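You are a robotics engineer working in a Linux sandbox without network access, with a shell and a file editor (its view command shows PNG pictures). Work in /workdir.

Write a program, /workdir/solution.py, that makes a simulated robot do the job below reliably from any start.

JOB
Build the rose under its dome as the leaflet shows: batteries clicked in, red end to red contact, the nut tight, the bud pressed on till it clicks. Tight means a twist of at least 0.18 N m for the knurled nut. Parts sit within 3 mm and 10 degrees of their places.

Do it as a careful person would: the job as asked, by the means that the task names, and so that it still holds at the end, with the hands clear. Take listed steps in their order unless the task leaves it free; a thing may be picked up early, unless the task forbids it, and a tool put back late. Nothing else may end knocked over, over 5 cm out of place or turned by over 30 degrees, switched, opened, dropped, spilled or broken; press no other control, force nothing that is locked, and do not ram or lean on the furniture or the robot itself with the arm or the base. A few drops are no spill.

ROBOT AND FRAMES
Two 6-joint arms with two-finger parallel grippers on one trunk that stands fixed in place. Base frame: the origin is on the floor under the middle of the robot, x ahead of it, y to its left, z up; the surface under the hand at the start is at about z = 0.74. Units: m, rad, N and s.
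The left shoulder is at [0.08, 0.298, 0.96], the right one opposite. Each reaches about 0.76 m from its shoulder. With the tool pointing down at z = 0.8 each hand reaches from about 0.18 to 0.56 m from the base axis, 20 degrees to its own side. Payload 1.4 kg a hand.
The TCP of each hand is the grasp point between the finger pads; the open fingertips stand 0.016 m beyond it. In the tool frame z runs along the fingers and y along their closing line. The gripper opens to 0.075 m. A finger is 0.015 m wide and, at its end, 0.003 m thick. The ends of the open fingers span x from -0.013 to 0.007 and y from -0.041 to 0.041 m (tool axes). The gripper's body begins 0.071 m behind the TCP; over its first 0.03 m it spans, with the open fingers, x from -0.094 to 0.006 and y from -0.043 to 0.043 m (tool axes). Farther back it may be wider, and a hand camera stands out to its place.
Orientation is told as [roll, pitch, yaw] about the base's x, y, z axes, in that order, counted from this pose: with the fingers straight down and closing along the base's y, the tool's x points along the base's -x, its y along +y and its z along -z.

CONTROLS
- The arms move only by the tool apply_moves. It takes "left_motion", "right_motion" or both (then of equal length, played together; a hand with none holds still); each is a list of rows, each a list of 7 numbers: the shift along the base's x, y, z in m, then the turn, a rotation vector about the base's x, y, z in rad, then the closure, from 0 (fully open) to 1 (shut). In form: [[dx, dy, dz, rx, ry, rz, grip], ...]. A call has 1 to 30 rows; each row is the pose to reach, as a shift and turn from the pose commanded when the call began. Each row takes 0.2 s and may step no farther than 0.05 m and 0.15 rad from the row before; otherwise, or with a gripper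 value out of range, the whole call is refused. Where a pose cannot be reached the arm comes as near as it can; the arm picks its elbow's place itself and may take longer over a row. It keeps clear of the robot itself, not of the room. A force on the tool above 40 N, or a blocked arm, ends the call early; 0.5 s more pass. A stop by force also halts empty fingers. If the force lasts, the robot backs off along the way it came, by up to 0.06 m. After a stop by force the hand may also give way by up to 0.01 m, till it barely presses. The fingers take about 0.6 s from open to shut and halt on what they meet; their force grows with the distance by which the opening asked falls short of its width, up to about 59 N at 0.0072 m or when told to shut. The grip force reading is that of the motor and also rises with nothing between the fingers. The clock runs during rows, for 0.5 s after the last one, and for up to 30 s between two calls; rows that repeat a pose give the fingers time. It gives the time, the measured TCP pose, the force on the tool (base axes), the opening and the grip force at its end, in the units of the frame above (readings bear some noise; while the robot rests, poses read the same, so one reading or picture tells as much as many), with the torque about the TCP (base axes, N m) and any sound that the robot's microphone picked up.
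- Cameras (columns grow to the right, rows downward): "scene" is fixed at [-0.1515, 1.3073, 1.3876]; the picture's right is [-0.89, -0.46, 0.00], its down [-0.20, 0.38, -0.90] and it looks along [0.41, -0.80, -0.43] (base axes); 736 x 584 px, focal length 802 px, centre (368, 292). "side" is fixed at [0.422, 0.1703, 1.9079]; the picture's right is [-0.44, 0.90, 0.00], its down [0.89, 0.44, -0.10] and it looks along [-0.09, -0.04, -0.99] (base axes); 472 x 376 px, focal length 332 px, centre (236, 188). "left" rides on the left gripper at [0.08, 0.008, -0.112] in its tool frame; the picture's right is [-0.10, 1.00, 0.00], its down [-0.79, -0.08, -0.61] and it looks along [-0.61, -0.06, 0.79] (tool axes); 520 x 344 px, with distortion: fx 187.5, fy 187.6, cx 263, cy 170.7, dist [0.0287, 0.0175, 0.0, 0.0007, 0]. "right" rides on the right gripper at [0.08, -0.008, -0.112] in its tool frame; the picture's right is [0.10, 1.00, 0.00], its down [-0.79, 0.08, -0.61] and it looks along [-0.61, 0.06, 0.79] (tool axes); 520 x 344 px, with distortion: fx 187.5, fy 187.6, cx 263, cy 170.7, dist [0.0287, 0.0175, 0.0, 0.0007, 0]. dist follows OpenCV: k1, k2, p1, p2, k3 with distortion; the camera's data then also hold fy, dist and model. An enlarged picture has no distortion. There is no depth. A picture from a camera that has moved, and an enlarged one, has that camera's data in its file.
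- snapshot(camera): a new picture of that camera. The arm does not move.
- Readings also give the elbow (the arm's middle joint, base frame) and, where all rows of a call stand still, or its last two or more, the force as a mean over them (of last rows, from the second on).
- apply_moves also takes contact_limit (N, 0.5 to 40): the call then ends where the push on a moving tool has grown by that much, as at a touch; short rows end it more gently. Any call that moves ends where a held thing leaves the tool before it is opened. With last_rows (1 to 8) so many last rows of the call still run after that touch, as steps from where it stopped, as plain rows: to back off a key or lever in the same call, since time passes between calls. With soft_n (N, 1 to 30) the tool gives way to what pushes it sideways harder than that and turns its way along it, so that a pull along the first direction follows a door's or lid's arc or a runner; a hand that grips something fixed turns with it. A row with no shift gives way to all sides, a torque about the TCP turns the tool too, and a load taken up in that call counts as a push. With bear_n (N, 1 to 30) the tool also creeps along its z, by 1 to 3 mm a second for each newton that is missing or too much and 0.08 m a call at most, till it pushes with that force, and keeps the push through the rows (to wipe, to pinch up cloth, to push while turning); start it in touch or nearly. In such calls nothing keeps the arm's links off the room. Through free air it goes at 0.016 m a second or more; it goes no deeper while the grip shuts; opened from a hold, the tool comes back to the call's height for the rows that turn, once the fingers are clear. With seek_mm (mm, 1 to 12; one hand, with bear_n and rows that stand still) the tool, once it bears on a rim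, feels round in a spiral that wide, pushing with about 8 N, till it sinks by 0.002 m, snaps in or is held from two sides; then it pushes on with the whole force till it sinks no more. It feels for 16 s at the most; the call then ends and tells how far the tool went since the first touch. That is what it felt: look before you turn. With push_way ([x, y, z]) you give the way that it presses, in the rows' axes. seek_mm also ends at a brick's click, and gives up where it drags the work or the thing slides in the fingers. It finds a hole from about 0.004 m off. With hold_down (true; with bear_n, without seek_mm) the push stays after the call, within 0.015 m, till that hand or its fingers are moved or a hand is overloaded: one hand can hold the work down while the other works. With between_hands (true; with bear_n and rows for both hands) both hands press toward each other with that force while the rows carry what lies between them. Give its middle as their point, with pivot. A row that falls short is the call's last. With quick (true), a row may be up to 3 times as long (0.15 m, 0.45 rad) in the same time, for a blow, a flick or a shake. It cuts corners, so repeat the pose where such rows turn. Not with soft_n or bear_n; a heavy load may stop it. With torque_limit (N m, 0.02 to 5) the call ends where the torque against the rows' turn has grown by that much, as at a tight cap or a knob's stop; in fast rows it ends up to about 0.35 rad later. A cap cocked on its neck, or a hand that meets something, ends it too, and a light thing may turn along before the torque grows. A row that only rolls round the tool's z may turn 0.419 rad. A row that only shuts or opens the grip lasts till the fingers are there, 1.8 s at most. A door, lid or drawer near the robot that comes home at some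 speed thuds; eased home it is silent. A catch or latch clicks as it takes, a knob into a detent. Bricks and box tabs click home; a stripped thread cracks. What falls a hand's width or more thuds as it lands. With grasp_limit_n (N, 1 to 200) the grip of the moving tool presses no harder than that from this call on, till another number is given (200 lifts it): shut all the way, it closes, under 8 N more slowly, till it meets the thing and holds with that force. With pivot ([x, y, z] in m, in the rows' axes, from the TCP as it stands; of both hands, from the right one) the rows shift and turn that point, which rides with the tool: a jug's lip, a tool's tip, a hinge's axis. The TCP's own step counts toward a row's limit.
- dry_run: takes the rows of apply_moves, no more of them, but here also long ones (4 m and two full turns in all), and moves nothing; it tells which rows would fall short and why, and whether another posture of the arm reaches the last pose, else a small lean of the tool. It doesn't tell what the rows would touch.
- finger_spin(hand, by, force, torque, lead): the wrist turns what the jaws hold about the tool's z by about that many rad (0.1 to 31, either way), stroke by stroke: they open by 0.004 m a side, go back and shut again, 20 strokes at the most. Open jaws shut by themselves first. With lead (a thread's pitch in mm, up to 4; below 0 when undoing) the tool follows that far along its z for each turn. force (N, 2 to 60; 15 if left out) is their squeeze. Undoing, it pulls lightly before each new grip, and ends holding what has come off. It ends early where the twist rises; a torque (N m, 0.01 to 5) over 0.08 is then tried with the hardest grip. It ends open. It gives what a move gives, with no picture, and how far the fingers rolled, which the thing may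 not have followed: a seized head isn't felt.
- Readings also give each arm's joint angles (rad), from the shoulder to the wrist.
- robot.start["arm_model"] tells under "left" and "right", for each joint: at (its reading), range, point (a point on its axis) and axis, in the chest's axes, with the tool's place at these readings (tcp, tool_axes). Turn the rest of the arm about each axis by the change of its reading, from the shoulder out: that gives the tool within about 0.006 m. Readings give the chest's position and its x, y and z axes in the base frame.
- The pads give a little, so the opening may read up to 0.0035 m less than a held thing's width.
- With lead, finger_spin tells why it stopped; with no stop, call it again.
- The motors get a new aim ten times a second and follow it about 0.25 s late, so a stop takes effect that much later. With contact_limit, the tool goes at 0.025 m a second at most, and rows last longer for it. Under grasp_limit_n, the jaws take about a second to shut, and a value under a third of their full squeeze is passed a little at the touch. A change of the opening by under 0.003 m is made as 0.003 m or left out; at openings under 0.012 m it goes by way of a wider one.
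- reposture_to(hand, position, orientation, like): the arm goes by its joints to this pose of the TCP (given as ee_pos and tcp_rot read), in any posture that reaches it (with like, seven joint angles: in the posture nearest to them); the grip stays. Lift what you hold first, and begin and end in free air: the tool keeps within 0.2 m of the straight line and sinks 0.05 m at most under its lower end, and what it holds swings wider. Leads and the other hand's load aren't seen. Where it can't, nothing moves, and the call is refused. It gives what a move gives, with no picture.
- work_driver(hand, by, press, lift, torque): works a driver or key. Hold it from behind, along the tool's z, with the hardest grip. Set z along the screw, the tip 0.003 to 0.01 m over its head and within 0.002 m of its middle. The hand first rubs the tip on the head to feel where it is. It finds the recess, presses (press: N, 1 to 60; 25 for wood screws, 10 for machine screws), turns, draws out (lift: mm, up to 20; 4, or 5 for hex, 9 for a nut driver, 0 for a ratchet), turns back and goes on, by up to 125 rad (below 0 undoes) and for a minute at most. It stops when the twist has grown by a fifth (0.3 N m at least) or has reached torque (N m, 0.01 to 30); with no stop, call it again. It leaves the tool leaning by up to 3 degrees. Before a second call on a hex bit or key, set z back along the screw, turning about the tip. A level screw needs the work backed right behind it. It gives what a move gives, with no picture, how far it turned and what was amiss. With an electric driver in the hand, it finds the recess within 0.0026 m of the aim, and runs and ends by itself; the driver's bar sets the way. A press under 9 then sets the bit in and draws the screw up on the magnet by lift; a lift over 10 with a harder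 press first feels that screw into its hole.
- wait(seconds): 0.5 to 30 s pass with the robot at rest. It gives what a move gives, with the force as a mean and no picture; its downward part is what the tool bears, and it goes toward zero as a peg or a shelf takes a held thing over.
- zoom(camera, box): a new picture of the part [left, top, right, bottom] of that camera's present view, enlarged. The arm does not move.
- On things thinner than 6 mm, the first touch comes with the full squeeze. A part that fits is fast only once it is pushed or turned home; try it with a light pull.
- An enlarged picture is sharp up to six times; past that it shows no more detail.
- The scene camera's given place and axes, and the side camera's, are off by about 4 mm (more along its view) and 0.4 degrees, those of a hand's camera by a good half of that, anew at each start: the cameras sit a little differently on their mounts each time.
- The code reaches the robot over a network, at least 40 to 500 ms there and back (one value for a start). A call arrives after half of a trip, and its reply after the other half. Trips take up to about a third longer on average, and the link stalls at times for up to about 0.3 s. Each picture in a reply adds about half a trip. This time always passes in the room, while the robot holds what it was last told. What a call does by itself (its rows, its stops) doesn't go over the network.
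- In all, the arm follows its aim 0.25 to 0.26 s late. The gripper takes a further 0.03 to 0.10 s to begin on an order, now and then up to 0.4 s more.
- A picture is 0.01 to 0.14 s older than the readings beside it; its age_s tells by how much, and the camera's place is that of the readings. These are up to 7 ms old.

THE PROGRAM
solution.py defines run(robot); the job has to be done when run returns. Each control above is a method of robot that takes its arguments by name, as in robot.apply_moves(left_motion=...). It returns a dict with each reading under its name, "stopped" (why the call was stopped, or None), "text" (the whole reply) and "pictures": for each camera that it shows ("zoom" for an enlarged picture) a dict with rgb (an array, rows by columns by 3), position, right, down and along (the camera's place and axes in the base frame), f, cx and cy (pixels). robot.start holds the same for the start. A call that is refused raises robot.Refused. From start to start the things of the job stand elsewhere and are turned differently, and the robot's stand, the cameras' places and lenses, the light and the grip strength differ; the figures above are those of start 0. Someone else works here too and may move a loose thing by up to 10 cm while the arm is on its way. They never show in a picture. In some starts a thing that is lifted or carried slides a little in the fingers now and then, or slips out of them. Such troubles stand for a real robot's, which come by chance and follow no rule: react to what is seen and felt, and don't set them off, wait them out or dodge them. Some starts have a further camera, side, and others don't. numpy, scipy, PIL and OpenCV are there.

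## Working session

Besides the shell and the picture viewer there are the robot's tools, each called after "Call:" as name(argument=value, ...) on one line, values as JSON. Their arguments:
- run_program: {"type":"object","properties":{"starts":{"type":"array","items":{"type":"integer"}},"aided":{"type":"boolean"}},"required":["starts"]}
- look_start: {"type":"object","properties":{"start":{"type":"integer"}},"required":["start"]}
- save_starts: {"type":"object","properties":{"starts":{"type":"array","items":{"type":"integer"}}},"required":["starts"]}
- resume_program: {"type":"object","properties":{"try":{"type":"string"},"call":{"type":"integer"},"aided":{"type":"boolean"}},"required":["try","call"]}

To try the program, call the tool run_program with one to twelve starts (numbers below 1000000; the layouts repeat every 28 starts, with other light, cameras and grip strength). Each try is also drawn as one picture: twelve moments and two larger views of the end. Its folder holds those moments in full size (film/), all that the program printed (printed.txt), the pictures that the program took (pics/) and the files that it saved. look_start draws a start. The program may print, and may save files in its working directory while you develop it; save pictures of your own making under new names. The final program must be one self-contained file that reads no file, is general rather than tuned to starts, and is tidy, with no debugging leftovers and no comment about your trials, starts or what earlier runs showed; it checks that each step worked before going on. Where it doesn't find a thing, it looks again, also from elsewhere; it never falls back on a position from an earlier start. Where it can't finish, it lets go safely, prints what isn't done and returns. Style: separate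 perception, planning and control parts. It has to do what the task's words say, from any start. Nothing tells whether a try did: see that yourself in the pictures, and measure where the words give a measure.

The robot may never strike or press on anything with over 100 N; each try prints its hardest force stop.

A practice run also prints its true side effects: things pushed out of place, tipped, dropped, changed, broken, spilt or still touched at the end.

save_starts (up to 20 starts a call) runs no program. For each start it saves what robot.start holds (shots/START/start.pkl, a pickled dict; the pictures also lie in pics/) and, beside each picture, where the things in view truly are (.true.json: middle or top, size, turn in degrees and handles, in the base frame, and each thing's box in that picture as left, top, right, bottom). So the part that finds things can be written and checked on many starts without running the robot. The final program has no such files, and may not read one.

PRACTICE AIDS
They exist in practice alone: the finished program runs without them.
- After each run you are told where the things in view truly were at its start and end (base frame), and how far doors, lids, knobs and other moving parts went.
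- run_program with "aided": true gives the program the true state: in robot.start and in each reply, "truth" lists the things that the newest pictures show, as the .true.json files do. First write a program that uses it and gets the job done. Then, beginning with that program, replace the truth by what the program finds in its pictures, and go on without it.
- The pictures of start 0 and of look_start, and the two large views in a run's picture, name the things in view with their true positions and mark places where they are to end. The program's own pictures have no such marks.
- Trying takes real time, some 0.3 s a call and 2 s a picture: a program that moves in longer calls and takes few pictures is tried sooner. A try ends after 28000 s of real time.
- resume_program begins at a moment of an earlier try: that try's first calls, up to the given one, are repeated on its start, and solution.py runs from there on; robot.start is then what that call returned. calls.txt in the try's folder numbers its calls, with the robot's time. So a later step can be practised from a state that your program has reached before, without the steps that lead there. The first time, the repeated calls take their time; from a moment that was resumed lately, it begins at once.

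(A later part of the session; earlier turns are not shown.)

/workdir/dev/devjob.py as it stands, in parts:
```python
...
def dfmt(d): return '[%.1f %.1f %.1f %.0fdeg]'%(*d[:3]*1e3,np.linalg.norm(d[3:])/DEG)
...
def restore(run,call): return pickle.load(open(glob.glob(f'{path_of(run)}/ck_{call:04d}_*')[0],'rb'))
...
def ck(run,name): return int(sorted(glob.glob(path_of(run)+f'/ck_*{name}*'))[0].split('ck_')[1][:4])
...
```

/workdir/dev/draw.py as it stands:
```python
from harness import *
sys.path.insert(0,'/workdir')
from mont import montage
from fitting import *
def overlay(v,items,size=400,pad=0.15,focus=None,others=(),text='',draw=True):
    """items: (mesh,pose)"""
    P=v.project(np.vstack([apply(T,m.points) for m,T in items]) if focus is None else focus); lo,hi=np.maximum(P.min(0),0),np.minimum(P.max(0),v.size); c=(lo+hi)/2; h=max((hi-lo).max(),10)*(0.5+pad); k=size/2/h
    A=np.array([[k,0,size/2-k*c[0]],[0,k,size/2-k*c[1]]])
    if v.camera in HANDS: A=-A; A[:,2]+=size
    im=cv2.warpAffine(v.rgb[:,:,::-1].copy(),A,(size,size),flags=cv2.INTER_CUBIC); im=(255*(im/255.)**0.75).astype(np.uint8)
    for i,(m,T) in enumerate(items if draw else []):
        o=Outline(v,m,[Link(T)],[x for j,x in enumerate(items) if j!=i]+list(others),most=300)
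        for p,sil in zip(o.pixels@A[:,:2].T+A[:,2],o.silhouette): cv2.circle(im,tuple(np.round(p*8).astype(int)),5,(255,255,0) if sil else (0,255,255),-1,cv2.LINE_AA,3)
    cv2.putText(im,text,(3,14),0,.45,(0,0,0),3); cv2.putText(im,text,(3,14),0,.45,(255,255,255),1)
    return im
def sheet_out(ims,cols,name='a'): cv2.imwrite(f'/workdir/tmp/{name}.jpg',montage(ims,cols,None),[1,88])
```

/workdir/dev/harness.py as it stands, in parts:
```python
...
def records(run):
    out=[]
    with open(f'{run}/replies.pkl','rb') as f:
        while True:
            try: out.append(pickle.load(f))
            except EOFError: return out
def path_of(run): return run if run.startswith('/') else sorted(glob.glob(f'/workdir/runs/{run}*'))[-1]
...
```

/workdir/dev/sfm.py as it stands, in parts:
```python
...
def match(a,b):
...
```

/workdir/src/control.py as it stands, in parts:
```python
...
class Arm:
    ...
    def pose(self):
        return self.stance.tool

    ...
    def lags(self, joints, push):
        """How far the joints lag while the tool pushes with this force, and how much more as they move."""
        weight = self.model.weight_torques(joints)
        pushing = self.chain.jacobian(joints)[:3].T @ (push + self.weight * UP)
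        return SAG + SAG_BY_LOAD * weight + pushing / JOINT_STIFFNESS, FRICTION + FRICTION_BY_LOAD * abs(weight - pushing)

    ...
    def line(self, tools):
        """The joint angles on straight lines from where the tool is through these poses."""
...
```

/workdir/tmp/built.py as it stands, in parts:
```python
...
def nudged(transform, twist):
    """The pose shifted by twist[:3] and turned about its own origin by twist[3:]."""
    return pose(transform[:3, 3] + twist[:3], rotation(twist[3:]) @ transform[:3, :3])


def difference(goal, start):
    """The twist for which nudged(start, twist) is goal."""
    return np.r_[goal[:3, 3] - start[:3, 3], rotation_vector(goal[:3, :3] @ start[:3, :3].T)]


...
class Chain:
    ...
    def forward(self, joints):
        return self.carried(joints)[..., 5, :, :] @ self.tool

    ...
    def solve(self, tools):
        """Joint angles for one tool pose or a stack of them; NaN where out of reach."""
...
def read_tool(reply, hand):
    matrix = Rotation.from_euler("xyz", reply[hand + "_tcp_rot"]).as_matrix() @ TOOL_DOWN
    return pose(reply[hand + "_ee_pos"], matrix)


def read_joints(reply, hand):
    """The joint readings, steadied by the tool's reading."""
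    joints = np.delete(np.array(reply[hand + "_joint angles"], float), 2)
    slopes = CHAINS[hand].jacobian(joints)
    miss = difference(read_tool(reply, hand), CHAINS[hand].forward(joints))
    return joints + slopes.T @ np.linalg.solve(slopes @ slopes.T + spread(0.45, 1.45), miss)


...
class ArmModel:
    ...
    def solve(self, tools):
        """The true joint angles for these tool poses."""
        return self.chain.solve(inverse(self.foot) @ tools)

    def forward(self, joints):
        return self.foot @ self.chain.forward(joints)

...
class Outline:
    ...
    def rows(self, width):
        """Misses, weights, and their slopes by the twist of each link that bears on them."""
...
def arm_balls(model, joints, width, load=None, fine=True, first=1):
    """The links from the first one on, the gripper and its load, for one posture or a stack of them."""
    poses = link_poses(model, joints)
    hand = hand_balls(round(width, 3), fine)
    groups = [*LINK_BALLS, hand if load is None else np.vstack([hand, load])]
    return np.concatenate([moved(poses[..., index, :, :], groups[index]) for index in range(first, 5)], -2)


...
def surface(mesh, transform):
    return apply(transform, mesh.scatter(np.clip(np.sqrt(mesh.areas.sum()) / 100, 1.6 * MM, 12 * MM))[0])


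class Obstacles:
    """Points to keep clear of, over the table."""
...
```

```bash
cd /workdir/dev && cat > t.py <<'E'
from devjob import *
log=records(path_of(sys.argv[1])); h=sys.argv[2]; cmd=None; last=int(sys.argv[3])
for n,name,kw,r in log[:last]:
    if name=='start': cmd=read_tool(r,h); continue
    if name=='reposture_to' and kw['hand']==h:
        cmd=pose(np.array(kw['position']),Rotation.from_euler('xyz',kw['orientation']).as_matrix()@np.linalg.inv(TOOL_DOWN)); print(n,'reposture',r.get('refused'),r.get('text','')[:0])
    elif name=='apply_moves' and h+'_motion' in kw and 'refused' not in r:
        cmd=nudged(cmd,np.array(kw[h+'_motion'][-1][:6]))
        if r['stopped']: print('STOP',r['stopped']); cmd=read_tool(r,h)
    else: continue
    q=read_joints(r,h); lag=CHAINS[h].solve(cmd)-q
    extra=[l for l in r['text'].split('\n') if not re.match(r'(left|right|t:|chest)',l)]
    print(n,dfmt(difference(cmd,read_tool(r,h))),np.round(lag*1e3).astype(int),np.round(q,2),' '.join(extra)[:150])
E
sed -i '1a import re' t.py; python3 t.py 040_start101 left 165 | cut -c1-260 | head -60
```

```text
1 [-0.6 0.2 1.8 1deg] [ -8  -7   3   2 -11  -5] [-0.18 -0.02  1.93  1.37  0.99  0.4 ] 
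2 reposture None 
2 [-0.4 -0.3 1.8 1deg] [ -4  -6   2   2 -11  -5] [-0.18 -0.02  1.93  1.37  0.99  0.4 ] 
12 [-0.7 2.1 -3.1 1deg] [-4 -4 18 -6  2  5] [-0.39  0.7   0.62  1.41  1.09  1.48] 
19 [-0.5 -1.3 -0.3 1deg] [16 -6  7 -3 10  3] [ 0.92 -0.92  2.28  1.19  2.24  1.56] 
26 [1.1 0.3 2.6 0deg] [-6 -2 -6  2 -5 -7] [ 0.66 -0.29  2.06  0.84  1.58  0.56] 
33 [1.9 -1.0 2.1 0deg] [  3   4 -10   3  -7   4] [-0.47 -0.1   1.88  1.2   1.   -1.24] 
40 [-0.8 -1.1 2.0 1deg] [ -5 -12   9  -7  -6  -1] [-1.34 -0.21  2.04  0.71  0.75 -1.86] 
47 [1.0 -1.8 -2.8 1deg] [ 7  2  4 -1  7  3] [-1.09  0.17  1.62  1.04  0.91 -1.77] 
54 [0.1 -0.4 -1.9 1deg] [ 2  7 -7  7  5 -7] [-0.4   0.8   0.65  1.37  1.18 -1.84] 
61 [0.1 -0.2 4.5 1deg] [  3 -12  10 -15   9  -6] [ 0.07  0.43  1.44  0.92  2.19 -1.94] 
68 [-4.7 1.1 4.6 1deg] [ -2 -17   2   4 -11   1] [ 0.51  0.1   0.93  1.39  1.32 -1.02] 
75 [-0.4 0.2 -3.5 1deg] [ -5   4  10  -5 -11  -4] [ 0.09  0.44  1.24  1.29  0.99 -1.61] 
82 [-0.8 -0.7 2.9 1deg] [  3 -11   7  -8   5   2] [ 0.13  0.14  1.78  0.5   1.07 -0.57] 
89 [-2.2 1.3 0.0 1deg] [-9 -6  3  0  2  2] [-0.4  -0.55  1.58  1.3   1.57  0.  ] 
141 [-0.8 3.3 -6.0 1deg] [ 0 12  6 -4  6 -5] [0.99 0.61 1.7  0.62 1.73 0.85] 
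144 [3.7 1.4 -10.9 0deg] [ -7  30  -2 -25   1 -13] [0.98 0.71 1.71 0.53 1.74 0.83] 
145 [2.7 -3.4 1.3 1deg] [ -1  -1  -2 -15  -2  -6] [0.99 0.66 1.7  0.58 1.73 0.83] 
146 [0.5 -1.6 -0.6 1deg] [  2  -6  13 -23   2   1] [1.   0.6  1.69 0.65 1.73 0.85] 
148 [2.6 1.2 -11.3 0deg] [ -6  25  11 -33   0  -6] [0.99 0.6  1.7  0.65 1.73 0.83] 
151 [0.8 1.5 -13.2 1deg] [ -5  35  -1 -24  -3  -4] [0.97 0.7  1.71 0.52 1.73 0.82] 
152 [3.3 -5.1 2.1 1deg] [  3  -3  -3 -18   8   4] [0.98 0.66 1.7  0.58 1.73 0.83] 
153 [2.3 -1.8 0.8 1deg] [  0  -8  12 -26   6  -1] [1.   0.59 1.67 0.68 1.74 0.84] 
155 [-0.6 -1.3 -10.2 1deg] [ -1  24   2 -19 -11 -13] [ 1.05  0.77  1.42  0.87  1.6  -0.47] 
158 [-0.0 1.5 -12.6 1deg] [ -4  29   3 -22  -6  -4] [ 1.05  0.85  1.48  0.73  1.59 -0.48] 
159 [2.9 -3.7 0.6 1deg] [ -4   1  -6 -11  -6  -1] [ 1.05  0.8   1.46  0.79  1.59 -0.48] 
160 [3.0 -3.8 1.0 1deg] [  0   4 -11  -7   7   4] [ 1.05  0.74  1.42  0.88  1.6  -0.47] 
162 [-0.7 -0.7 -9.8 1deg] [  6 -20  51 -21   6   7] [-0.41 -0.54  1.56  1.26  1.58 -0.  ] 
```

```bash
cd /workdir/dev && cat > t2.py <<'E'
from devjob import *
log=records(path_of(sys.argv[1]))
for n,name,kw,r in log[int(sys.argv[2]):int(sys.argv[3])]:
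    if 'left_ee_pos' in r: print(n,name,[k for k in kw],r['left_ee_pos'],r['left_tcp_rot'],r['left_force'],r['stopped'])
print(log[141][3]['text']); print(np.array(log[141][2]['left_motion']).round(3))
E
python3 t2.py 040_start101 88 143 | cut -c1-220; python3 t.py 040_start101 left 470 | cut -c1-100 | tail -n +27 | head -40
```

```text
89 apply_moves ['left_motion', 'right_motion'] [0.2502, 0.3801, 1.1637] [0.0, -0.805, 0.402] [0.9, -0.6, -2.6] None
105 apply_moves ['right_motion'] [0.2497, 0.3803, 1.1648] [0.0, -0.808, 0.405] [-0.1, -0.2, -0.7] None
108 apply_moves ['right_motion'] [0.2497, 0.3803, 1.1648] [0.0, -0.808, 0.405] [0.1, 0.0, 0.1] None
109 apply_moves ['right_motion'] [0.2497, 0.3803, 1.1648] [0.0, -0.808, 0.405] [0.4, 0.7, -0.6] None
110 apply_moves ['right_motion'] [0.2497, 0.3804, 1.1649] [0.0, -0.808, 0.405] [-0.4, 0.4, -0.1] None
111 apply_moves ['right_motion', 'grasp_limit_n'] [0.2497, 0.3804, 1.1649] [0.0, -0.808, 0.405] [0.3, -1.1, 0.0] None
112 apply_moves ['right_motion'] [0.2497, 0.3804, 1.1649] [0.0, -0.808, 0.405] [-0.2, 0.3, -0.3] None
115 apply_moves ['right_motion'] [0.2496, 0.3804, 1.1649] [0.0, -0.808, 0.405] [0.5, -0.8, -0.2] None
116 apply_moves ['right_motion'] [0.2496, 0.3804, 1.1649] [0.0, -0.808, 0.405] [0.3, -1.2, -0.2] None
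119 apply_moves ['right_motion'] [0.2496, 0.3804, 1.1649] [0.0, -0.808, 0.405] [1.1, 0.8, 0.1] None
120 apply_moves ['right_motion'] [0.2496, 0.3804, 1.1649] [0.0, -0.808, 0.405] [-0.1, -0.4, -0.7] None
121 apply_moves ['right_motion'] [0.2496, 0.3805, 1.1649] [0.0, -0.808, 0.405] [1.3, -0.3, 0.4] None
122 apply_moves ['right_motion'] [0.2496, 0.3805, 1.1649] [0.0, -0.808, 0.405] [0.4, -0.9, -0.5] None
123 apply_moves ['right_motion'] [0.2496, 0.3803, 1.1649] [0.0, -0.808, 0.405] [-0.1, -0.1, 0.1] None
124 apply_moves ['right_motion'] [0.2496, 0.3805, 1.1649] [0.0, -0.808, 0.405] [-0.3, 1.2, 0.6] None
127 apply_moves ['right_motion'] [0.2495, 0.3805, 1.1649] [0.0, -0.808, 0.405] [1.0, -0.3, 0.2] None
128 apply_moves ['right_motion'] [0.2495, 0.3805, 1.1649] [0.0, -0.808, 0.405] [-0.4, -0.1, -0.8] None
129 apply_moves ['right_motion'] [0.2495, 0.3805, 1.1649] [0.0, -0.808, 0.407] [0.5, -0.2, -0.5] None
130 apply_moves ['right_motion'] [0.2495, 0.3805, 1.1649] [0.0, -0.808, 0.407] [0.6, 0.7, 0.9] None
131 apply_moves ['right_motion'] [0.2495, 0.3805, 1.165] [0.0, -0.808, 0.407] [-0.5, -0.1, 0.2] None
132 apply_moves ['right_motion'] [0.2495, 0.3805, 1.165] [0.0, -0.808, 0.407] [-0.6, 1.0, -0.5] None
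133 apply_moves ['right_motion'] [0.2495, 0.3805, 1.165] [0.0, -0.808, 0.407] [0.4, 0.4, 0.3] None
134 apply_moves ['right_motion'] [0.2495, 0.3805, 1.165] [0.0, -0.808, 0.407] [-0.2, 0.4, 0.1] None
139 apply_moves ['right_motion'] [0.2494, 0.3805, 1.165] [0.0, -0.808, 0.407] [0.1, -0.4, -0.6] None
140 reposture_to ['hand', 'position', 'orientation', 'like'] [0.2494, 0.3805, 1.165] [0.0, -0.808, 0.407] [0.0, 0.2, 0.8] None
141 apply_moves ['left_motion'] [0.2807, -0.0502, 0.81] [-0.051, -0.257, -0.126] [0.0, -0.9, 1.7] None
t: 156.1
left_ee_pos: [0.2807, -0.0502, 0.81]
left_tcp_rot: [-0.051, -0.257, -0.126]
left_force: [0.0, -0.9, 1.7]
left_torque: [0.01, 0.02, -0.02]
left_width: 0.0281
left_grip_force: 0.0
left_joint angles: [0.995, 0.611, 0.0, 1.705, 0.618, 1.733, 0.845]
left_elbow: [0.1529, 0.156, 1.176]
right_ee_pos: [0.2279, -0.373, 1.1474]
right_tcp_rot: [-0.002, -0.709, -0.405]
right_force: [0.2, -0.6, 1.2]
right_torque: [0.0, 0.01, 0.01]
right_width: 0.0176
right_grip_force: 0.0
right_joint angles: [-0.408, -0.564, 0.0, 1.606, 1.391, 1.571, -0.003]
right_elbow: [-0.0509, -0.2518, 1.1831]
left joints allow a turn about the tool's z of: [2.443, -1.222]
chest position: [-0.0001, 0.0, 0.96]
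chest axes: [[1.0, 0.0, 0.0], [0.0, 1.0, 0.0], [0.0, 0.0, 1.0]]
[[ 0.023 -0.009 -0.009 -0.032  0.024 -0.042  0.8  ]
 [ 0.06  -0.029 -0.026 -0.082  0.061 -0.099  0.8  ]
 [ 0.091 -0.055 -0.046 -0.122  0.101 -0.15   0.8  ]
 [ 0.116 -0.085 -0.067 -0.153  0.143 -0.197  0.8  ]
 [ 0.136 -0.119 -0.09  -0.177  0.186 -0.239  0.627]
 [ 0.149 -0.154 -0.114 -0.193  0.229 -0.279  0.627]
 [ 0.156 -0.191 -0.139 -0.204  0.272 -0.316  0.627]
 [ 0.157 -0.227 -0.164 -0.208  0.313 -0.351  0.627]
 [ 0.153 -0.263 -0.191 -0.207  0.353 -0.383  0.627]
 [ 0.143 -0.298 -0.218 -0.201  0.392 -0.414  0.627]
 [ 0.129 -0.33  -0.245 -0.191  0.429 -0.443  0.627]
 [ 0.11  -0.359 -0.273 -0.176  0.463 -0.471  0.627]
 [ 0.088 -0.386 -0.301 -0.158  0.495 -0.498  0.627]
 [ 0.062 -0.409 -0.33  -0.136  0.524 -0.524  0.627]
 [ 0.044 -0.421 -0.348 -0.12   0.541 -0.54   0.627]
 [ 0.035 -0.427 -0.357 -0.112  0.549 -0.548  0.627]
 [ 0.032 -0.428 -0.36  -0.109  0.551 -0.55   0.627]]
160 [3.0 -3.8 1.0 1deg] [  0   4 -11  -7   7   4] [ 1.05  0.74  1.42  0.88  1.6  -0.47] 
162 [-0.7 -0.7 -9.8 1deg] [  6 -20  51 -21   6   7] [-0.41 -0.54  1.56  1.26  1.58 -0.  ] 
176 [-0.2 -2.0 -14.1 1deg] [  1  36  -5 -19  -6  -8] [ 0.87  0.73  1.45  0.81  1.38 -1.22] 
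179 [0.7 0.3 -11.6 1deg] [  0  31  -6 -16   5   2] [ 0.91  0.81  1.53  0.66  1.39 -1.16] 
180 [6.4 -2.2 -0.3 1deg] [ -8   5  -7 -17  -1  -6] [ 0.9   0.76  1.5   0.73  1.4  -1.17] 
181 [3.9 -2.7 1.6 1deg] [ -4  -4   3 -19  -6  -9] [ 0.87  0.72  1.44  0.84  1.38 -1.22] 
183 [-0.5 -0.1 -10.7 1deg] [  2 -18  52 -20   2   6] [-0.4  -0.54  1.55  1.26  1.59 -0.  ] 
234 [-1.0 0.9 -13.9 1deg] [  1  24  14 -27   2   0] [1.04 0.81 1.31 0.74 1.73 0.77] 
237 [4.0 0.9 -12.3 0deg] [ -6  26   4 -30   5  -3] [1.04 0.93 1.29 0.67 1.76 0.76] 
238 [0.4 -1.0 -0.8 1deg] [  2  -4  12 -20   5  -1] [1.05 0.87 1.31 0.7  1.77 0.77] 
239 [2.9 -2.4 0.4 1deg] [ -5   0   1 -16  -9  -2] [1.04 0.79 1.31 0.77 1.74 0.76] 
241 [2.3 0.1 -10.2 1deg] [  7 -13  52 -30   6   8] [-0.41 -0.55  1.55  1.27  1.58 -0.01] 
371 [1.2 -3.6 -8.0 1deg] [  2  16  28 -47  -9  -1] [ 0.76 -0.55  2.36  0.57  1.35  0.65] 
373 [3.6 -2.3 -6.9 0deg] [ -3  20   4 -20  -9  -4] [ 0.47  0.19  1.63  1.07  0.91 -1.28] 
375 [1.1 0.1 -9.4 0deg] [ -1  -4  45 -38   3  -2] [1.28 0.57 1.03 1.33 1.95 1.2 ] 
377 [2.3 -1.0 -5.6 0deg] [ 12 -14  38 -27   8   9] [-0.41 -0.54  1.57  1.26  1.58 -0.01] 
405 [-0.8 -0.9 -9.2 1deg] [ 10  33  -1 -16  16  15] [0.46 0.38 2.14 0.32 2.15 0.97] 
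408 [-0.1 -1.1 -6.8 1deg] [  7  25  -2 -13   9   6] [0.46 0.39 2.14 0.32 2.15 0.98] 
409 [3.4 -1.5 -8.8 0deg] [ -4  34  -8 -31  -8  -7] [0.4  0.5  2.15 0.15 2.14 0.89] 
410 [2.1 -0.9 -2.8 1deg] [  0  11   1 -20   3   0] [0.43 0.44 2.14 0.22 2.16 0.93] 
411 [2.7 -1.5 -2.7 1deg] [  1  11   1 -23   2  -2] [0.46 0.37 2.15 0.35 2.15 0.98] 
413 [-0.1 -0.3 -10.4 0deg] [  4  31   9 -37   6   0] [0.47 0.37 2.15 0.32 2.16 0.96] 
416 [3.7 -0.9 -8.8 0deg] [ -4  34  -7 -34  -6  -6] [0.4  0.5  2.15 0.16 2.14 0.89] 
417 [0.3 -0.0 -3.6 0deg] [  2  10   7 -21   5   0] [0.43 0.44 2.14 0.23 2.15 0.93] 
418 [3.8 -1.2 -2.0 1deg] [  3  10   2 -25  11   2] [0.47 0.35 2.15 0.36 2.16 0.96] 
420 [-0.4 -0.2 -9.0 1deg] [ -2  22   0 -13  -8  -7] [0.19 0.82 1.36 1.05 1.61 0.3 ] 
423 [-2.4 -1.3 -12.8 1deg] [  2  36  -5 -13  -6   1] [0.19 0.87 1.47 0.89 1.61 0.3 ] 
424 [6.2 -3.2 0.2 1deg] [  2   4 -14 -11  -6   2] [0.19 0.86 1.43 0.96 1.61 0.3 ] 
425 [5.1 0.2 -0.9 1deg] [ -4   1  -2 -19  -4  -7] [0.18 0.8  1.35 1.07 1.61 0.3 ] 
427 [2.5 -0.5 -4.9 1deg] [  3  10  10 -32   5 -10] [0.28 0.42 1.98 0.45 1.74 0.28] 
430 [3.7 0.8 -9.5 0deg] [ -5  32  -5 -31  -3  -9] [0.26 0.55 1.97 0.33 1.74 0.26] 
431 [-0.6 -2.2 -4.1 0deg] [  4   7  11 -22  -2   5] [0.27 0.49 1.97 0.39 1.74 0.26] 
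432 [-0.8 -0.9 -3.2 0deg] [  5   3  12 -17   6   8] [0.27 0.4  1.97 0.48 1.74 0.28] 
434 [-3.4 -1.4 -4.1 1deg] [  5   4  17 -23  -6  10] [0.52 0.33 2.19 0.65 1.53 0.74] 
437 [-0.9 -0.8 -10.1 1deg] [ -1  42  -3 -28  -8  -3] [0.52 0.43 2.27 0.45 1.51 0.74] 
438 [4.8 -2.0 -2.4 1deg] [ -7  15 -10 -16 -10 -10] [0.52 0.38 2.24 0.53 1.51 0.73] 
439 [5.3 -0.3 -2.5 1deg] [ -3   8  -3 -19   9   0] [0.51 0.31 2.18 0.68 1.53 0.74] 
441 [-1.4 -0.7 -5.0 0deg] [ 10 -20  34 -16  13   5] [-0.41 -0.54  1.56  1.25  1.58 -0.01] 
451 [0.8 -2.7 -10.3 1deg] [  2  24   5 -19 -12  -8] [ 0.53  0.65  1.21  1.05  0.98 -0.27] 
455 [-0.5 -0.5 -12.9 1deg] [  2  22  13 -22   3   1] [ 0.6   0.7   1.3   0.88  0.98 -0.19] 
```

```bash
cd /workdir/dev && cat > offs.py <<'E'
from devjob import *
def series(run,h):
    log=records(path_of(run)); J=restore(run,ck(run,'start')); arm=J.rig.arms[h]; out=[]; prev=None
    for n,name,kw,r in log:
        if name=='start': cmd=read_tool(r,h); prev=read_joints(r,h); continue
        if 'refused' in r: continue
        if name=='reposture_to':
            if kw['hand']==h: cmd=pose(np.array(kw['position']),Rotation.from_euler('xyz',kw['orientation']).as_matrix()@np.linalg.inv(TOOL_DOWN)); out.append((n,'R',None))
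            else: out.append((n,'r',None))
            continue
        if name!='apply_moves': continue
        if r['stopped']: cmd=read_tool(r,h); out.append((n,'S',None)); continue
        if h+'_motion' not in kw: continue
        R=np.array(kw[h+'_motion']); c0=cmd; cmd=nudged(cmd,R[-1,:6]); q=read_joints(r,h)
        if len(R)<3 or np.linalg.norm(R[-1,:3])<.015 or np.linalg.norm(r[h+'_force'])>4: continue
        qs=CHAINS[h].solve(np.array([c0]+[nudged(c0,x[:6]) for x in R])); drag=np.zeros(6)
        for a,b in zip(qs,qs[1:]): drag=np.clip(drag+(b-a)/.004,-1,1)
        st,fr=arm.lags(q,np.zeros(3)); res=difference(cmd,CHAINS[h].forward(q+st+drag*fr))
        out.append((n,'m',res))
    return out
if __name__=='__main__':
  for run in sys.argv[1:]:
    for h in HANDS:
        seg=[]; line=[]
        for n,k,res in series(run,h)+[(0,'E',None)]:
            if k=='m': seg.append(res); continue
            if len(seg)>=3:
                m=np.median(seg,0)[:3]*1e3; line.append('%s(%d:%s)'%('**' if np.linalg.norm(m)>3 else '',len(seg),' '.join('%.0f'%x for x in m)))
            seg=[]; line.append(f'{k}{n}')
        s=' '.join(line)
        if '**' in s or len(sys.argv)<3: print(run,h,s)
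E
python3 offs.py $(cd ../runs; ls -d 035_* 036_* 040_*) 2>&1 | cut -c1-600
```

```text
035_start38 right r2 R7 (16:0 -0 -1) R127 (7:0 1 0) R159 (15:-0 0 -0) R294 (43:-0 0 -1) r519 (38:1 0 -0) R801 **(6:5 0 7) E0
035_start40 right r2 R7 (16:-0 0 -0) R125 (5:0 -1 -0) R151 (18:1 1 -0) R281 (77:-0 -0 -0) R704 **(6:5 -0 9) E0
035_start87 right r2 R7 (15:0 0 -0) R137 (9:-0 0 -0) R170 (16:0 0 -0) R347 (5:-1 -0 -0) R393 (6:-1 -0 -0) R460 (23:-0 0 -0) S664 r665 R668 (26:-0 0 -1) R891 **(7:4 2 15) E0
036_start43 right r2 R7 (21:-0 0 -1) R140 (12:0 -0 0) R182 (26:0 0 -1) R334 (42:0 0 -0) S563 R569 (7:0 -0 -2) r611 (22:-0 -0 -0) R731 **(7:5 1 7) E0
036_start46 right r2 R7 (20:-0 0 -1) R151 (15:-0 0 -0) R287 (69:-0 0 -0) r662 (13:-0 -0 -0) R720 R736 **(4:3 1 3) E0
036_start48 right r2 R7 (14:-1 0 -1) r142 (4:-0 -0 -0) r180 (4:-0 2 2) r317 (35:-1 0 -0) r781 **(4:3 4 11) E0
036_start49 right r2 R7 (18:-0 1 -0) R129 (8:1 -0 -0) R161 (18:0 0 -0) R292 (74:0 0 -1) R714 **(7:4 1 6) E0
040_start101 left R2 r7 (9:-1 -0 0) r140 **(15:1 -0 -7) r210 **(3:2 1 -8) r370 **(31:1 -1 -7) E0
040_start52 right r2 R7 (19:-0 0 -0) R129 (12:-0 0 -0) R166 (19:0 0 0) R296 (77:-1 0 -0) R727 **(5:5 1 8) E0
040_start53 right r2 R7 (19:-0 1 -0) R139 (13:-0 -0 -0) R189 (17:-0 -0 -1) R320 (39:-0 0 -0) S595 r596 R598 (19:-0 -0 -1) R739 **(8:4 2 8) E0
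040_start54 right r2 R7 (14:0 0 -0) R123 (5:-1 0 -3) R159 (17:-0 -0 -0) R294 (74:0 0 -0) R696 **(3:-1 -1 -7) R710 **(9:6 0 9) E0
040_start55 right r2 R7 (19:0 1 0) R130 (28:-0 -0 -0) R294 (63:-0 1 0) R681 **(9:5 1 7) E0
```

```bash
cd /workdir/dev && cat > t3.py <<'E'
from offs import *
for n,k,res in series('040_start101','left')[:24]: print(n,k,None if res is None else (res*1e3).round(1))
for n,k,res in series('040_start54','right'):
    if n>680: print(n,k,None if res is None else (res*1e3).round(1))
log=records(path_of('040_start101'))
for i in (140,144): print(log[i][2] if i==140 else np.array(log[i][2]['left_motion']).round(4)); print([l for l in log[i][3]['text'].split('\n') if not l.startswith(('left_','right_','chest'))])
allr=[]
for run in [os.path.basename(p) for p in glob.glob('/workdir/runs/040_*')+glob.glob('/workdir/runs/036_*') if '101' not in p]:
    for h in HANDS:
        S=series(run,h); end=ck(run,'bud') if glob.glob(path_of(run)+'/ck_*bud*') else 9999
        allr+=[np.linalg.norm(r[:3]) for n,k,r in S if k=='m' and n<end]
print(len(allr),np.percentile(allr,[50,90,95,99,99.7])*1e3)
E
python3 t3.py | cut -c1-250
```

```text
1 m [-0.4  0.4  0.4 -3.5  3.8  3.5]
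2 R None
7 r None
19 m [ -1.3  -1.5  -0.4   0.4  -2.1 -13. ]
26 m [-1.2  1.5  0.7  0.4 -0.8 -0.8]
33 m [ 1.1 -1.4  1.   1.3 -1.7  0.3]
40 m [-0.8 -0.4  0.   1.9  0.1  4.1]
54 m [-0.7  0.1  2.4  1.6 -3.4 -1.3]
61 m [ 1.   0.3 -1.8  0.8 -3.4 -0.1]
75 m [-0.9 -0.1  0.9 -2.6 -2.1  0.5]
82 m [ 0.2 -0.1 -0.6  0.4 -2.8 -2. ]
89 m [-0.4  0.6 -2.  -0.3  0.4  1.1]
140 r None
141 m [ 0.9  1.6 -0.9  3.8 -0.1 -5.6]
144 m [ 3.1 -0.2 -6.8  1.  -7.  -3.8]
145 m [ 2.3  1.4 -6.6  3.3 -3.5 -2.9]
146 m [  1.4  -1.8  -5.1 -10.3  -3.2  -2.7]
151 m [ 1.8 -1.5 -8.1 -0.2 -2.9  1.4]
152 m [ 1.3 -1.2 -5.6 -4.2 -5.3  0.6]
153 m [ 1.4  1.7 -7.1 -0.3 -6.  -1.5]
155 m [ 1.3 -0.3 -7.6 -4.8  2.9 -4.9]
158 m [ 0.4 -1.5 -7.1 -4.   0.8 -1.8]
159 m [ 0.9  0.1 -7.8 -0.4  6.1 -0.6]
160 m [ 2.  -0.4 -7.5  4.9  0.5  2.1]
681 m [-0.3 -0.2 -0.8 -3.3 -2.2  1.2]
686 m [ 0.4  1.8  1.1 -0.3 -3.2  1.6]
689 m [ 0.4 -0.7  0.1 -2.2 -4.3 -7.1]
692 m [-1.2  2.2 -1.1  1.2  3.9  2.5]
695 m [-0.8  1.6 -0.9 -1.4  7.5 -0.6]
696 R None
699 m [-0.9 -0.9  0.2 -6.8  1.5 -3. ]
703 m [ -2.4   0.1 -15.1   5.1  34.   -2.5]
709 m [ 0.8 -1.6 -6.7  3.2  5.4  2.6]
710 R None
718 m [  6.8   0.4   8.2  -3.4 -41.3   2.1]
723 m [  6.5   0.9   9.3  -3.2 -44.4   7.4]
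724 m [  6.    0.2  10.4  -3.7 -41.6   3.4]
725 m [  6.5  -0.4  10.5  -3.6 -42.5  -2.3]
726 m [  7.1  -0.1  10.   -5.2 -42.5  -2.2]
732 m [  7.2   0.4   7.6  -1.6 -35.9   2. ]
734 m [  6.5  -0.5  11.4  -2.3 -40.3   4.1]
754 m [-2.1  0.  -1.  -0.8  2.8 -2.7]
759 m [-0.5  1.9  0.1  1.8  0.7 11.5]
{'hand': 'right', 'position': [0.226422200595788, -0.37183773345986093, 1.1459014741535465], 'orientation': [-0.0013926214114163837, -0.7017300004243191, -0.4104505000505497], 'like': [-0.41, -0.565, 0.0, 1.606, 1.391, 1.571, -0.003]}
['t: 151.9']
[[ 0.0034  0.0006 -0.0054  0.0005  0.      0.0039  0.6267]
 [ 0.0061  0.0005 -0.018   0.005   0.0009  0.0011  0.6267]
 [ 0.0085  0.0002 -0.0307  0.0073  0.0016 -0.0005  0.6267]
 [ 0.01    0.     -0.0389  0.0069  0.0023 -0.0007  0.6267]
 [ 0.0106 -0.0001 -0.0427  0.0068  0.0027 -0.0007  0.6267]
 [ 0.0109 -0.0002 -0.0439  0.0066  0.0027 -0.0008  0.6267]]
['t: 158.5', "left hand out of reach, approached as far as the arm can: row 5 (row 5: the arm would meet the robot's body; short by 0.006 m and 0.0 rad)", "left joints allow a turn about the tool's z of: [2.967, -1.222]"]
2386 [ 1.463   2.979   4.0765 16.2759 18.4603]
```

```bash
cd /workdir/dev && cat > t3.py <<'E'
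from devjob import *
import re,collections
kinds=collections.Counter()
for p in sorted(glob.glob('/workdir/runs/0[234]*')):
    if not os.path.exists(p+'/replies.pkl'): continue
    try: log=records(p)
    except Exception as e: continue
    for n,name,kw,r in log[1:]:
        if 'refused' in r: print(os.path.basename(p),n,name,'REFUSED',r['refused'][:150]); continue
        for l in r.get('text','').split('\n'):
            if re.match(r'(left_|right_|chest|t: )',l) or 'joints allow' in l: continue
            kinds[re.sub(r'[-\d.]+','#',l)[:90]]+=1
            if 'out of reach' in l:
                h=l.split()[0]; print(os.path.basename(p),n,len(kw.get(h+'_motion',[])),l.split(':',1)[1][:110],np.round(r[h+'_ee_pos'],2),np.round(read_joints(r,h),2))
for k,v in kinds.most_common(40): print(v,k)
E
python3 t3.py | cut -c1-260; sed -n 1,60p ../src/robotshape.py; grep -n "def slack" -A22 ../src/armmodel.py ../src/kinematics.py
```

```text
040_start101 144 6  row 5 (row 5: the arm would meet the robot's body; short by 0.006 m and 0.0 rad) [ 0.29 -0.05  0.77] [0.98 0.71 1.71 0.53 1.74 0.83]
17149 # times; it has an f, cx and cy of its own
2570 taken
158 stops so far: #
138 stops so far: #, the hardest at # N
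111 heard: snap
10 heard: thud
8 stopped in row # (right hand): the held thing left the tool; the commanded pose is now the
5 stopped in row # (left hand): the held thing left the tool; the commanded pose is now the 
3 stopped in row # (right hand): the arm was blocked; the commanded pose is now the measured
3 stopped in row # (left hand): the arm was blocked; the commanded pose is now the measured 
3 stopped in row # (left hand): the force on the tool passed its limit at # N (the readings 
2 heard: thud, thud, thud
2 stopped in row # (right hand): the arm was blocked (hand on something outside); the comman
1 heard: thud, thud, thud, thud
1 stopped in row # (right hand): the force on the tool passed its limit at # N (the readings
1 heard: thud, thud
1 left hand out of reach, approached as far as the arm can: row # (row #: the arm would meet
from functools import lru_cache
import numpy as np
from geometry import *
from kinematics import *
from meshes import *
from shapes import *

# ----------------------------------------------------------------------------
# The robot's own shape.
# ----------------------------------------------------------------------------
FULL_OPENING = 0.075
FINGERTIP = 0.016


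def finger_rings(gap):
    """Sections of the finger on the tool's +y side, this many millimetres from the middle."""
    levels = [(16, -4.4, 1.6), (14.5, -5.6, 3.2), (0, -18.6, 6), (-10, -27.4, 7.7), (-20, -36.4, 11.3),
              (-33, -48.1, 17), (-43, -60.9, 21.1), (-50, -74.5, 23.9), (-55, -92, 25.4), (-62, -94, 25)]
    return np.array([[(6.2, (16 - z) * 0.05, z), (6.2, outer, z), (back, outer, z), (back, (16 - z) * 0.05, z)]
                     for z, back, outer in levels]) + (0, gap, 0)


PALM = Mesh(block((-95, -44, -90), (7, 44, -62), DARK), block((-95, -16, -111), (-74, 16, -90), DARK),
            rod(30, -200, -90, DARK).at(at(-44)), block((-15, -5, -131), (80, 5, -119), DARK),
            block((-12, -13, 0), (12, 13, 26), DARK).at(at(80, 0, -113, pitch=142)))
ARM_LINKS = [Mesh(rod(48, -105, 45, DARK)),
             Mesh(rod(42, 0, 264, UNKNOWN), rod(42, -48, 48, DARK).at(at(z=264, roll=90))),
             Mesh(rod(38, 30, 245, UNKNOWN).at(at(z=60, pitch=90)), rod(40, 0, 70, DARK).at(at(15, pitch=20)),
                  rod(36, -42, 42, DARK).at(at(245, 0, 60, roll=90))),
             Mesh(rod(33, 38, 105, DARK).at(at(z=-74, pitch=90)), block((-30, -34, -50), (62, 34, 0), DARK))]
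STAND = Mesh(block((-85, -435, 790), (165, 435, 856), DARK), rod(30, 850, 1700, DARK).at(at(-45)))


@lru_cache(64)
def fingers_shape(width):
    return Mesh(*[capped(finger_rings(width / 2 / MM) * (1, side, 1), DARK) for side in (1, -1)])


def link_poses(model, joints):
    """The poses of the arm's links up to the wrist, then of the tool, at these true joint angles."""
    ends = np.array([pose(point) for point in model.chain.points[:5]] + [model.chain.tool])
    return (model.foot @ model.chain.carried(joints) @ ends)[..., [0, 1, 2, 3, 5], :, :]


def robot_shapes(stances, fingers=True):
    """The robot's meshes with their poses."""
    placed = [(STAND, np.eye(4))]
    for stance in stances.values():
        poses = link_poses(stance.model, stance.true_joints)
        placed += [*zip([*ARM_LINKS, PALM], poses), *[(fingers_shape(stance.width), poses[-1])] * fingers]
    return placed
../src/armmodel.py:73:    def slack(self, joints):
../src/armmodel.py-74-        """How far both the true angles and their readings stand from the joints' ends."""
../src/armmodel.py-75-        return np.minimum(self.chain.slack(joints), self.chain.slack(joints - self.values[self.ZERO]))
../src/armmodel.py-76-
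../src/armmodel.py-77-    def give(self, joints, push):
../src/armmodel.py-78-        """How far the command has to lie beyond the tool for it to push so."""
../src/armmodel.py-79-        slopes = self.chain.jacobian(joints)[:3]
../src/armmodel.py-80-        return np.linalg.norm(slopes @ (slopes.T @ push / JOINT_STIFFNESS))
../src/armmodel.py-81-
../src/armmodel.py-82-    def camera(self, joints, lag):
../src/armmodel.py-83-        """True camera pose, and how it changes with the model's values and with the joints."""
../src/armmodel.py-84-        terms = self.terms(joints, lag)
../src/armmodel.py-85-        true = joints + terms @ self.values[self.ZERO.start:self.LAG.stop]
../src/armmodel.py-86-        placed = self.chain.forward(true) @ self.camera_in_tool
../src/armmodel.py-87-        by_joints = self.chain.jacobian(true, placed[:3, 3])
../src/armmodel.py-88-        by_foot = np.eye(6)
../src/armmodel.py-89-        by_foot[:3, 3:] = -skew(placed[:3, 3] - self.chain.foot)
../src/armmodel.py-90-        by_seat = np.kron(np.eye(2), placed[:3, :3])
../src/armmodel.py-91-        return self.foot @ placed, np.hstack([by_seat, by_joints @ terms, by_foot]), by_joints
--
../src/kinematics.py:89:    def slack(self, joints):
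../src/kinematics.py-90-        return np.nan_to_num(self.room(joints).min(-1), nan=-1.0)
../src/kinematics.py-91-
../src/kinematics.py-92-
../src/kinematics.py-93-CHAINS = {hand: Chain(hand) for hand in HANDS}
../src/kinematics.py-94-
../src/kinematics.py-95-
../src/kinematics.py-96-def read_tool(reply, hand):
../src/kinematics.py-97-    matrix = Rotation.from_euler("xyz", reply[hand + "_tcp_rot"]).as_matrix() @ TOOL_DOWN
../src/kinematics.py-98-    return pose(reply[hand + "_ee_pos"], matrix)
../src/kinematics.py-99-
../src/kinematics.py-100-
../src/kinematics.py-101-def read_joints(reply, hand):
../src/kinematics.py-102-    """The joint readings, steadied by the tool's reading."""
../src/kinematics.py-103-    joints = np.delete(np.array(reply[hand + "_joint angles"], float), 2)
../src/kinematics.py-104-    slopes = CHAINS[hand].jacobian(joints)
../src/kinematics.py-105-    miss = difference(read_tool(reply, hand), CHAINS[hand].forward(joints))
../src/kinematics.py-106-    return joints + slopes.T @ np.linalg.solve(slopes @ slopes.T + spread(0.45, 1.45), miss)
```

```bash
cd /workdir && cat src/collision.py | sed -n 1,152p; grep -n "def strain" -B2 -A22 src/planner.py
```

```text
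from functools import lru_cache
import numpy as np
from scipy.spatial import cKDTree
from geometry import *
from kinematics import *
from shapes import *
from robotshape import *

# ----------------------------------------------------------------------------
# Clearances and paths. Moving bodies are points with a pad round each.
# ----------------------------------------------------------------------------
FAR = 0.04
OTHER_BENCH = Mesh(block((150, 790, 740), (900, 1100, 830), UNKNOWN))


def padded(mesh, gap, pad):
    points = mesh.scatter(gap)[0]
    return np.column_stack([points, np.full(len(points), pad)])


def moved(transform, balls):
    points = apply(transform, balls[:, :3])
    return np.concatenate([points, np.broadcast_to(balls[:, 3:], (*points.shape[:-1], 1))], -1)


@lru_cache(256)
def hand_balls(width, fine=True):
    """The gripper at this opening; fine shows the fingertips closely."""
    fingers = padded(fingers_shape(0.004), 7 * MM, 3.5 * MM)
    if fine:
        tips = padded(fingers_shape(0.004), 1.8 * MM, 0.3 * MM)
        fingers = np.vstack([fingers[fingers[:, 2] < -12 * MM], tips[tips[:, 2] > -12 * MM]])
    fingers[:, 1] += np.sign(fingers[:, 1]) * (width - 0.004) / 2
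    return np.vstack([fingers, padded(PALM, 14 * MM, 8 * MM)])


LINK_BALLS = [padded(link, 30 * MM, 18 * MM) for link in ARM_LINKS]


def arm_balls(model, joints, width, load=None, fine=True, first=1):
    """The links from the first one on, the gripper and its load, for one posture or a stack of them."""
    poses = link_poses(model, joints)
    hand = hand_balls(round(width, 3), fine)
    groups = [*LINK_BALLS, hand if load is None else np.vstack([hand, load])]
    return np.concatenate([moved(poses[..., index, :, :], groups[index]) for index in range(first, 5)], -2)


def load_balls(kind, in_hand):
    gap = max(5 * MM, kind.mesh.radius / 8)
    return moved(in_hand, padded(kind.mesh, gap, gap / 2))


def surface(mesh, transform):
    return apply(transform, mesh.scatter(np.clip(np.sqrt(mesh.areas.sum()) / 100, 1.6 * MM, 12 * MM))[0])


class Obstacles:
    """Points to keep clear of, over the table."""

    def __init__(self, clouds):
        self.tree = cKDTree(np.vstack(clouds), balanced_tree=False, compact_nodes=False)

    @classmethod
    def of(cls, shapes, *clouds):
        return cls([surface(*shape) for shape in [*shapes, (STAND, np.eye(4)), (OTHER_BENCH, np.eye(4))]] + list(clouds))

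    def room(self, balls, within=FAR):
        """The least clearance of each set of balls, if it is less than within."""
        distances = self.tree.query(balls[..., :3], distance_upper_bound=within + balls[..., 3].max())[0]
        return np.minimum((distances - balls[..., 3]).min(-1), within)


def table_room(balls):
    return (balls[..., 2] - balls[..., 3] * 0.6).min(-1) - TABLE_HEIGHT


def own_room(model, joints, balls):
    """Clearance between these balls of the hand and its own upper arm and shoulder."""
    poses = link_poses(model, joints)
    local = apply(inverse(poses[..., 1, :, :]), balls[..., :3])
    local[..., 2] -= np.clip(local[..., 2], -0.05, UPPER_ARM)
    return (np.linalg.norm(local, axis=-1) - balls[..., 3]).min(-1) - 0.06


class Router:
    """Finds ways for one arm between postures, in true joint angles."""

    MARGIN = 0.018
    WEIGHTS = np.array([0.6, 0.6, 0.5, 0.25, 0.2, 0.12])

    def __init__(self, model, obstacles, width, load=None):
        self.model, self.obstacles, self.width, self.load = model, obstacles, width, load
        self.random = np.random.default_rng(0)
        self.ends, self.wanted = [], self.MARGIN

    def room(self, joints):
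        balls = arm_balls(self.model, joints, self.width, self.load, fine=False)
        hand = balls[..., sum(map(len, LINK_BALLS[1:])):, :]
        return np.min([self.obstacles.room(balls, self.MARGIN), table_room(balls), own_room(self.model, joints, hand)], 0)

    def clear(self, start, goal):
        """Whether the straight way keeps the margin; near the route's ends, as much of it as they have."""
        postures = np.linspace(start, goal, int(abs(goal - start) @ self.WEIGHTS / 0.025) + 2)
        gains = [room - 2 * MM + 0.2 * np.maximum(abs(postures - end) @ self.WEIGHTS - 0.05, 0) for end, room in self.ends]
        needed = np.minimum(np.min(gains, 0), self.wanted - MM)
        order = np.argsort(np.arange(len(postures)) % 4, kind="stable")
        return all((self.room(postures[part]) >= needed[part]).all()
                   for part in np.array_split(order, 1 + len(order) // 12))

    def raised(self, joints, height):
        """A posture with the tool about so much higher, drawn in if it has to be."""
        tool = self.model.forward(joints)
        inward = unit((self.model.chain.foot - tool[:3, 3]) * (1, 1, 0))
        postures = self.model.solve(np.array([shifted(tool, height * (UP + inward * share)) for share in (0, 0.3, 0.7, 1.2)]))
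        return list(postures[self.model.slack(postures) > 0.02][:1])

    def shortened(self, path):
        short = [0]
        while short[-1] < len(path) - 1:
            short.append(next(index for index in range(len(path) - 1, short[-1], -1)
                              if index == short[-1] + 1 or self.clear(path[short[-1]], path[index])))
        return [path[index] for index in short]

    def explore(self, start, goal):
        """Two random trees grown toward each other."""
        trees = [[[start]], [[goal]]]
        for attempt in range(500):
            aim = self.random.uniform(np.minimum(start, goal) - 0.7, np.maximum(start, goal) + 0.7)
            if self.model.slack(aim) < 0.05:
                continue
            near, far = (min(tree, key=lambda way: abs(way[-1] - aim) @ self.WEIGHTS)
                         for tree in (trees[attempt % 2], trees[1 - attempt % 2]))
            step = near[-1] + (aim - near[-1]) * min(1, self.random.uniform(0.05, 0.4) / (abs(aim - near[-1]) @ self.WEIGHTS))
            if self.clear(near[-1], step):
                trees[attempt % 2].append(near + [step])
                if self.clear(step, far[-1]):
                    path = near + [step] + far[::-1]
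                    return path[::-1] if attempt % 2 else path
        return None

    def route(self, start, goal):
        """The postures to pass after the start, or None."""
        self.ends = [(end, self.room(end)) for end in (start, goal)]
        for self.wanted in (self.MARGIN, self.MARGIN / 2):
            for height in (0, 0.04, 0.09, 0.16, 0.24):
                path = [start, *(self.raised(start, height) + self.raised(goal, height) if height else []), goal]
                if all(self.clear(a, b) for a, b in zip(path, path[1:])):
                    return self.shortened(path)[1:]
            path = self.explore(start, goal)
            if path:
                return self.shortened(path)[1:]
        return None
24-
25-
26:def strain(model, tools, slack=0.06):
27-    """How awkward each tool pose is for the arm; endless if it leaves the joints less than this slack.
28-
29-    The arm is unsure at full stretch, and with its wrist over its foot.
30-    """
31-    joints = model.solve(tools)
32-    cost = 5 * (np.clip(0.4 - model.chain.room(joints), 0, None) ** 2).sum(-1) + 0.7 * (1 + tools[..., 2, 2])
33-    cost += 60 * np.clip(model.sure_elbow - joints[..., 2], 0, None) ** 2
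34-    cost += 250 * np.clip(0.14 - np.linalg.norm(model.chain.wrist(tools)[..., :2], axis=-1), 0, None) ** 2
35-    return np.where(model.slack(joints) > slack, cost, np.inf)
36-
37-
38-def alike(poses, other, distance, angle):
39-    """Which of these poses lie within this distance and angle of another."""
40-    return ((np.linalg.norm(poses[..., :3, 3] - other[:3, 3], axis=-1) < distance)
41-            & ((poses[..., :3, :3] * other[:3, :3]).sum((-1, -2)) > 1 + 2 * np.cos(angle)))
42-
43-
44-def cheapest(entries):
45-    """The best result among (lower bound, function) entries; each function gives something with a cost, or None."""
46-    best = None
47-    for bound, settle in sorted(entries, key=lambda entry: entry[0]):
48-        if bound >= (best.cost - 0.03 if best else np.inf):
```

```bash
cd /workdir/dev && cat > t3.py <<'E'
from devjob import *
O=Obstacles([surface(STAND,np.eye(4))]); rows=[]
for p in sorted(glob.glob('/workdir/runs/0[34]*')):
    if not glob.glob(p+'/ck_*start*'): continue
    log=records(p); M=ArmModel if 0 else None
    try: J=restore(p,ck(p,'start'))
    except Exception as e: continue
    for n,name,kw,r in log[1:]:
        if name!='apply_moves' or 'refused' in r: continue
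        for h in HANDS:
            if h+'_motion' in kw and r[h+'_ee_pos'][0]<.36 and r[h+'_ee_pos'][2]<.95:
                q=read_joints(r,h); B=arm_balls(J.models[h],q,r[h+'_width'],fine=False,first=2); d=O.tree.query(B[:,:3])[0]-B[:,3]; i=d.argmin()
                rows.append((d[i],os.path.basename(p),n,h,np.round(B[i,:3],3),np.searchsorted(np.cumsum([len(x) for x in LINK_BALLS[2:]]),i),np.round(r[h+'_ee_pos'],3),np.round(q,2)))
rows.sort(key=lambda r:r[0]); seen=set()
for r in rows:
    if (r[1],r[2]//30) not in seen and len(seen)<22: seen.add((r[1],r[2]//30)); print('%.1f'%(r[0]*1e3),*r[1:])
print([('%.1f'%(r[0]*1e3),r[2],r[4],r[5]) for r in rows if r[1]=='040_start101'][:8])
E
python3 t3.py | cut -c1-400
```

```text
-2.5 035_start39 368 right [0.167 0.189 0.859] 2 [0.25  0.185 0.768] [ 1.18  1.21  0.76  1.1   1.26 -1.31]
0.1 040_start67 338 right [0.169 0.185 0.859] 2 [0.252 0.182 0.766] [ 1.17  1.22  0.74  1.12  1.25 -1.31]
0.5 036_start43 156 right [ 0.17  -0.26   0.861] 2 [ 0.295 -0.226  0.76 ] [ 0.33  0.3   2.48  0.15  1.59 -0.06]
2.0 040_start54 517 right [0.174 0.145 0.849] 2 [0.327 0.14  0.79 ] [1.09 0.88 1.34 0.57 1.99 1.01]
2.6 036_start45 372 right [ 0.173 -0.079  0.846] 2 [ 0.319 -0.176  0.792] [0.64 0.32 2.3  0.45 2.15 1.29]
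2.7 033_start37 592 right [ 0.17  -0.205  0.864] 2 [ 0.272 -0.23   0.76 ] [0.23 0.27 2.53 0.21 1.59 0.53]
3.7 040_start52 688 left [ 0.177 -0.111  0.843] 2 [ 0.325 -0.112  0.798] [ 1.24  1.08  1.09  1.05  2.07 -1.61]
5.0 035_start42 408 right [ 0.177 -0.045  0.842] 2 [ 0.294 -0.004  0.78 ] [ 0.99  0.4   2.37 -0.06  1.51 -1.77]
5.2 033_start32 436 right [ 0.143 -0.05   0.868] 2 [ 0.213 -0.01   0.766] [0.98 0.57 2.01 0.5  1.54 0.71]
6.7 040_start75 546 right [ 0.178 -0.184  0.858] 2 [ 0.291 -0.154  0.76 ] [0.49 0.34 2.43 0.12 1.55 0.41]
6.8 040_start101 144 left [ 0.17  -0.037  0.869] 2 [ 0.287 -0.048  0.771] [0.98 0.71 1.71 0.53 1.74 0.83]
6.9 036_start45 628 left [ 0.18  -0.001  0.851] 2 [ 0.312 -0.039  0.912] [1.3  0.48 1.92 0.16 2.83 0.39]
8.2 033_start32 696 right [0.181 0.11  0.853] 2 [0.228 0.247 0.793] [1.27 1.07 0.99 0.58 1.57 0.04]
9.0 039_start51 1076 left [ 0.178 -0.02   0.866] 2 [0.265 0.02  0.762] [0.84 0.61 1.96 0.59 1.63 1.4 ]
9.4 036_start46 496 right [ 0.182 -0.051  0.828] 2 [ 0.303 -0.143  0.785] [0.78 0.3  2.38 0.34 2.19 1.47]
10.7 040_start101 151 left [ 0.173 -0.036  0.871] 2 [ 0.29  -0.048  0.774] [0.97 0.7  1.71 0.52 1.73 0.82]
10.7 039_start50 5249 right [ 0.17  -0.17   0.873] 2 [ 0.277 -0.197  0.78 ] [0.39 0.2  2.49 0.29 1.67 0.73]
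11.3 033_start37 103 right [ 0.181 -0.445  0.858] 2 [ 0.241 -0.452  0.785] [-1.08  0.34  2.43  0.61  0.79 -1.95]
11.6 035_start89 231 right [ 0.183 -0.394  0.859] 2 [ 0.255 -0.432  0.758] [-0.57  0.37  2.39  0.31  1.59 -0.04]
12.0 034_start63 583 right [ 0.182 -0.047  0.865] 2 [0.293 0.015 0.76 ] [0.95 0.72 1.74 0.52 1.69 0.32]
12.7 033_start35 620 left [0.185 0.046 0.826] 2 [0.341 0.031 0.807] [ 0.93  0.38  2.25 -0.03  2.14  0.81]
13.5 033_start32 745 left [0.186 0.118 0.822] 2 [0.208 0.151 0.761] [0.83 0.5  2.24 0.59 1.68 0.17]
[('6.8', 144, array([ 0.17 , -0.037,  0.869]), np.int64(2)), ('10.7', 151, array([ 0.173, -0.036,  0.871]), np.int64(2)), ('20.1', 237, array([ 0.19 , -0.095,  0.865]), np.int64(2)), ('21.9', 145, array([ 0.188, -0.042,  0.874]), np.int64(2)), ('22.7', 152, array([ 0.189, -0.041,  0.874]), np.int64(2)), ('26.8', 437, array([0.19 , 0.14 , 0.877]), np.int64(2)), ('27.0', 238, array([ 0.184, -0.094, 
```

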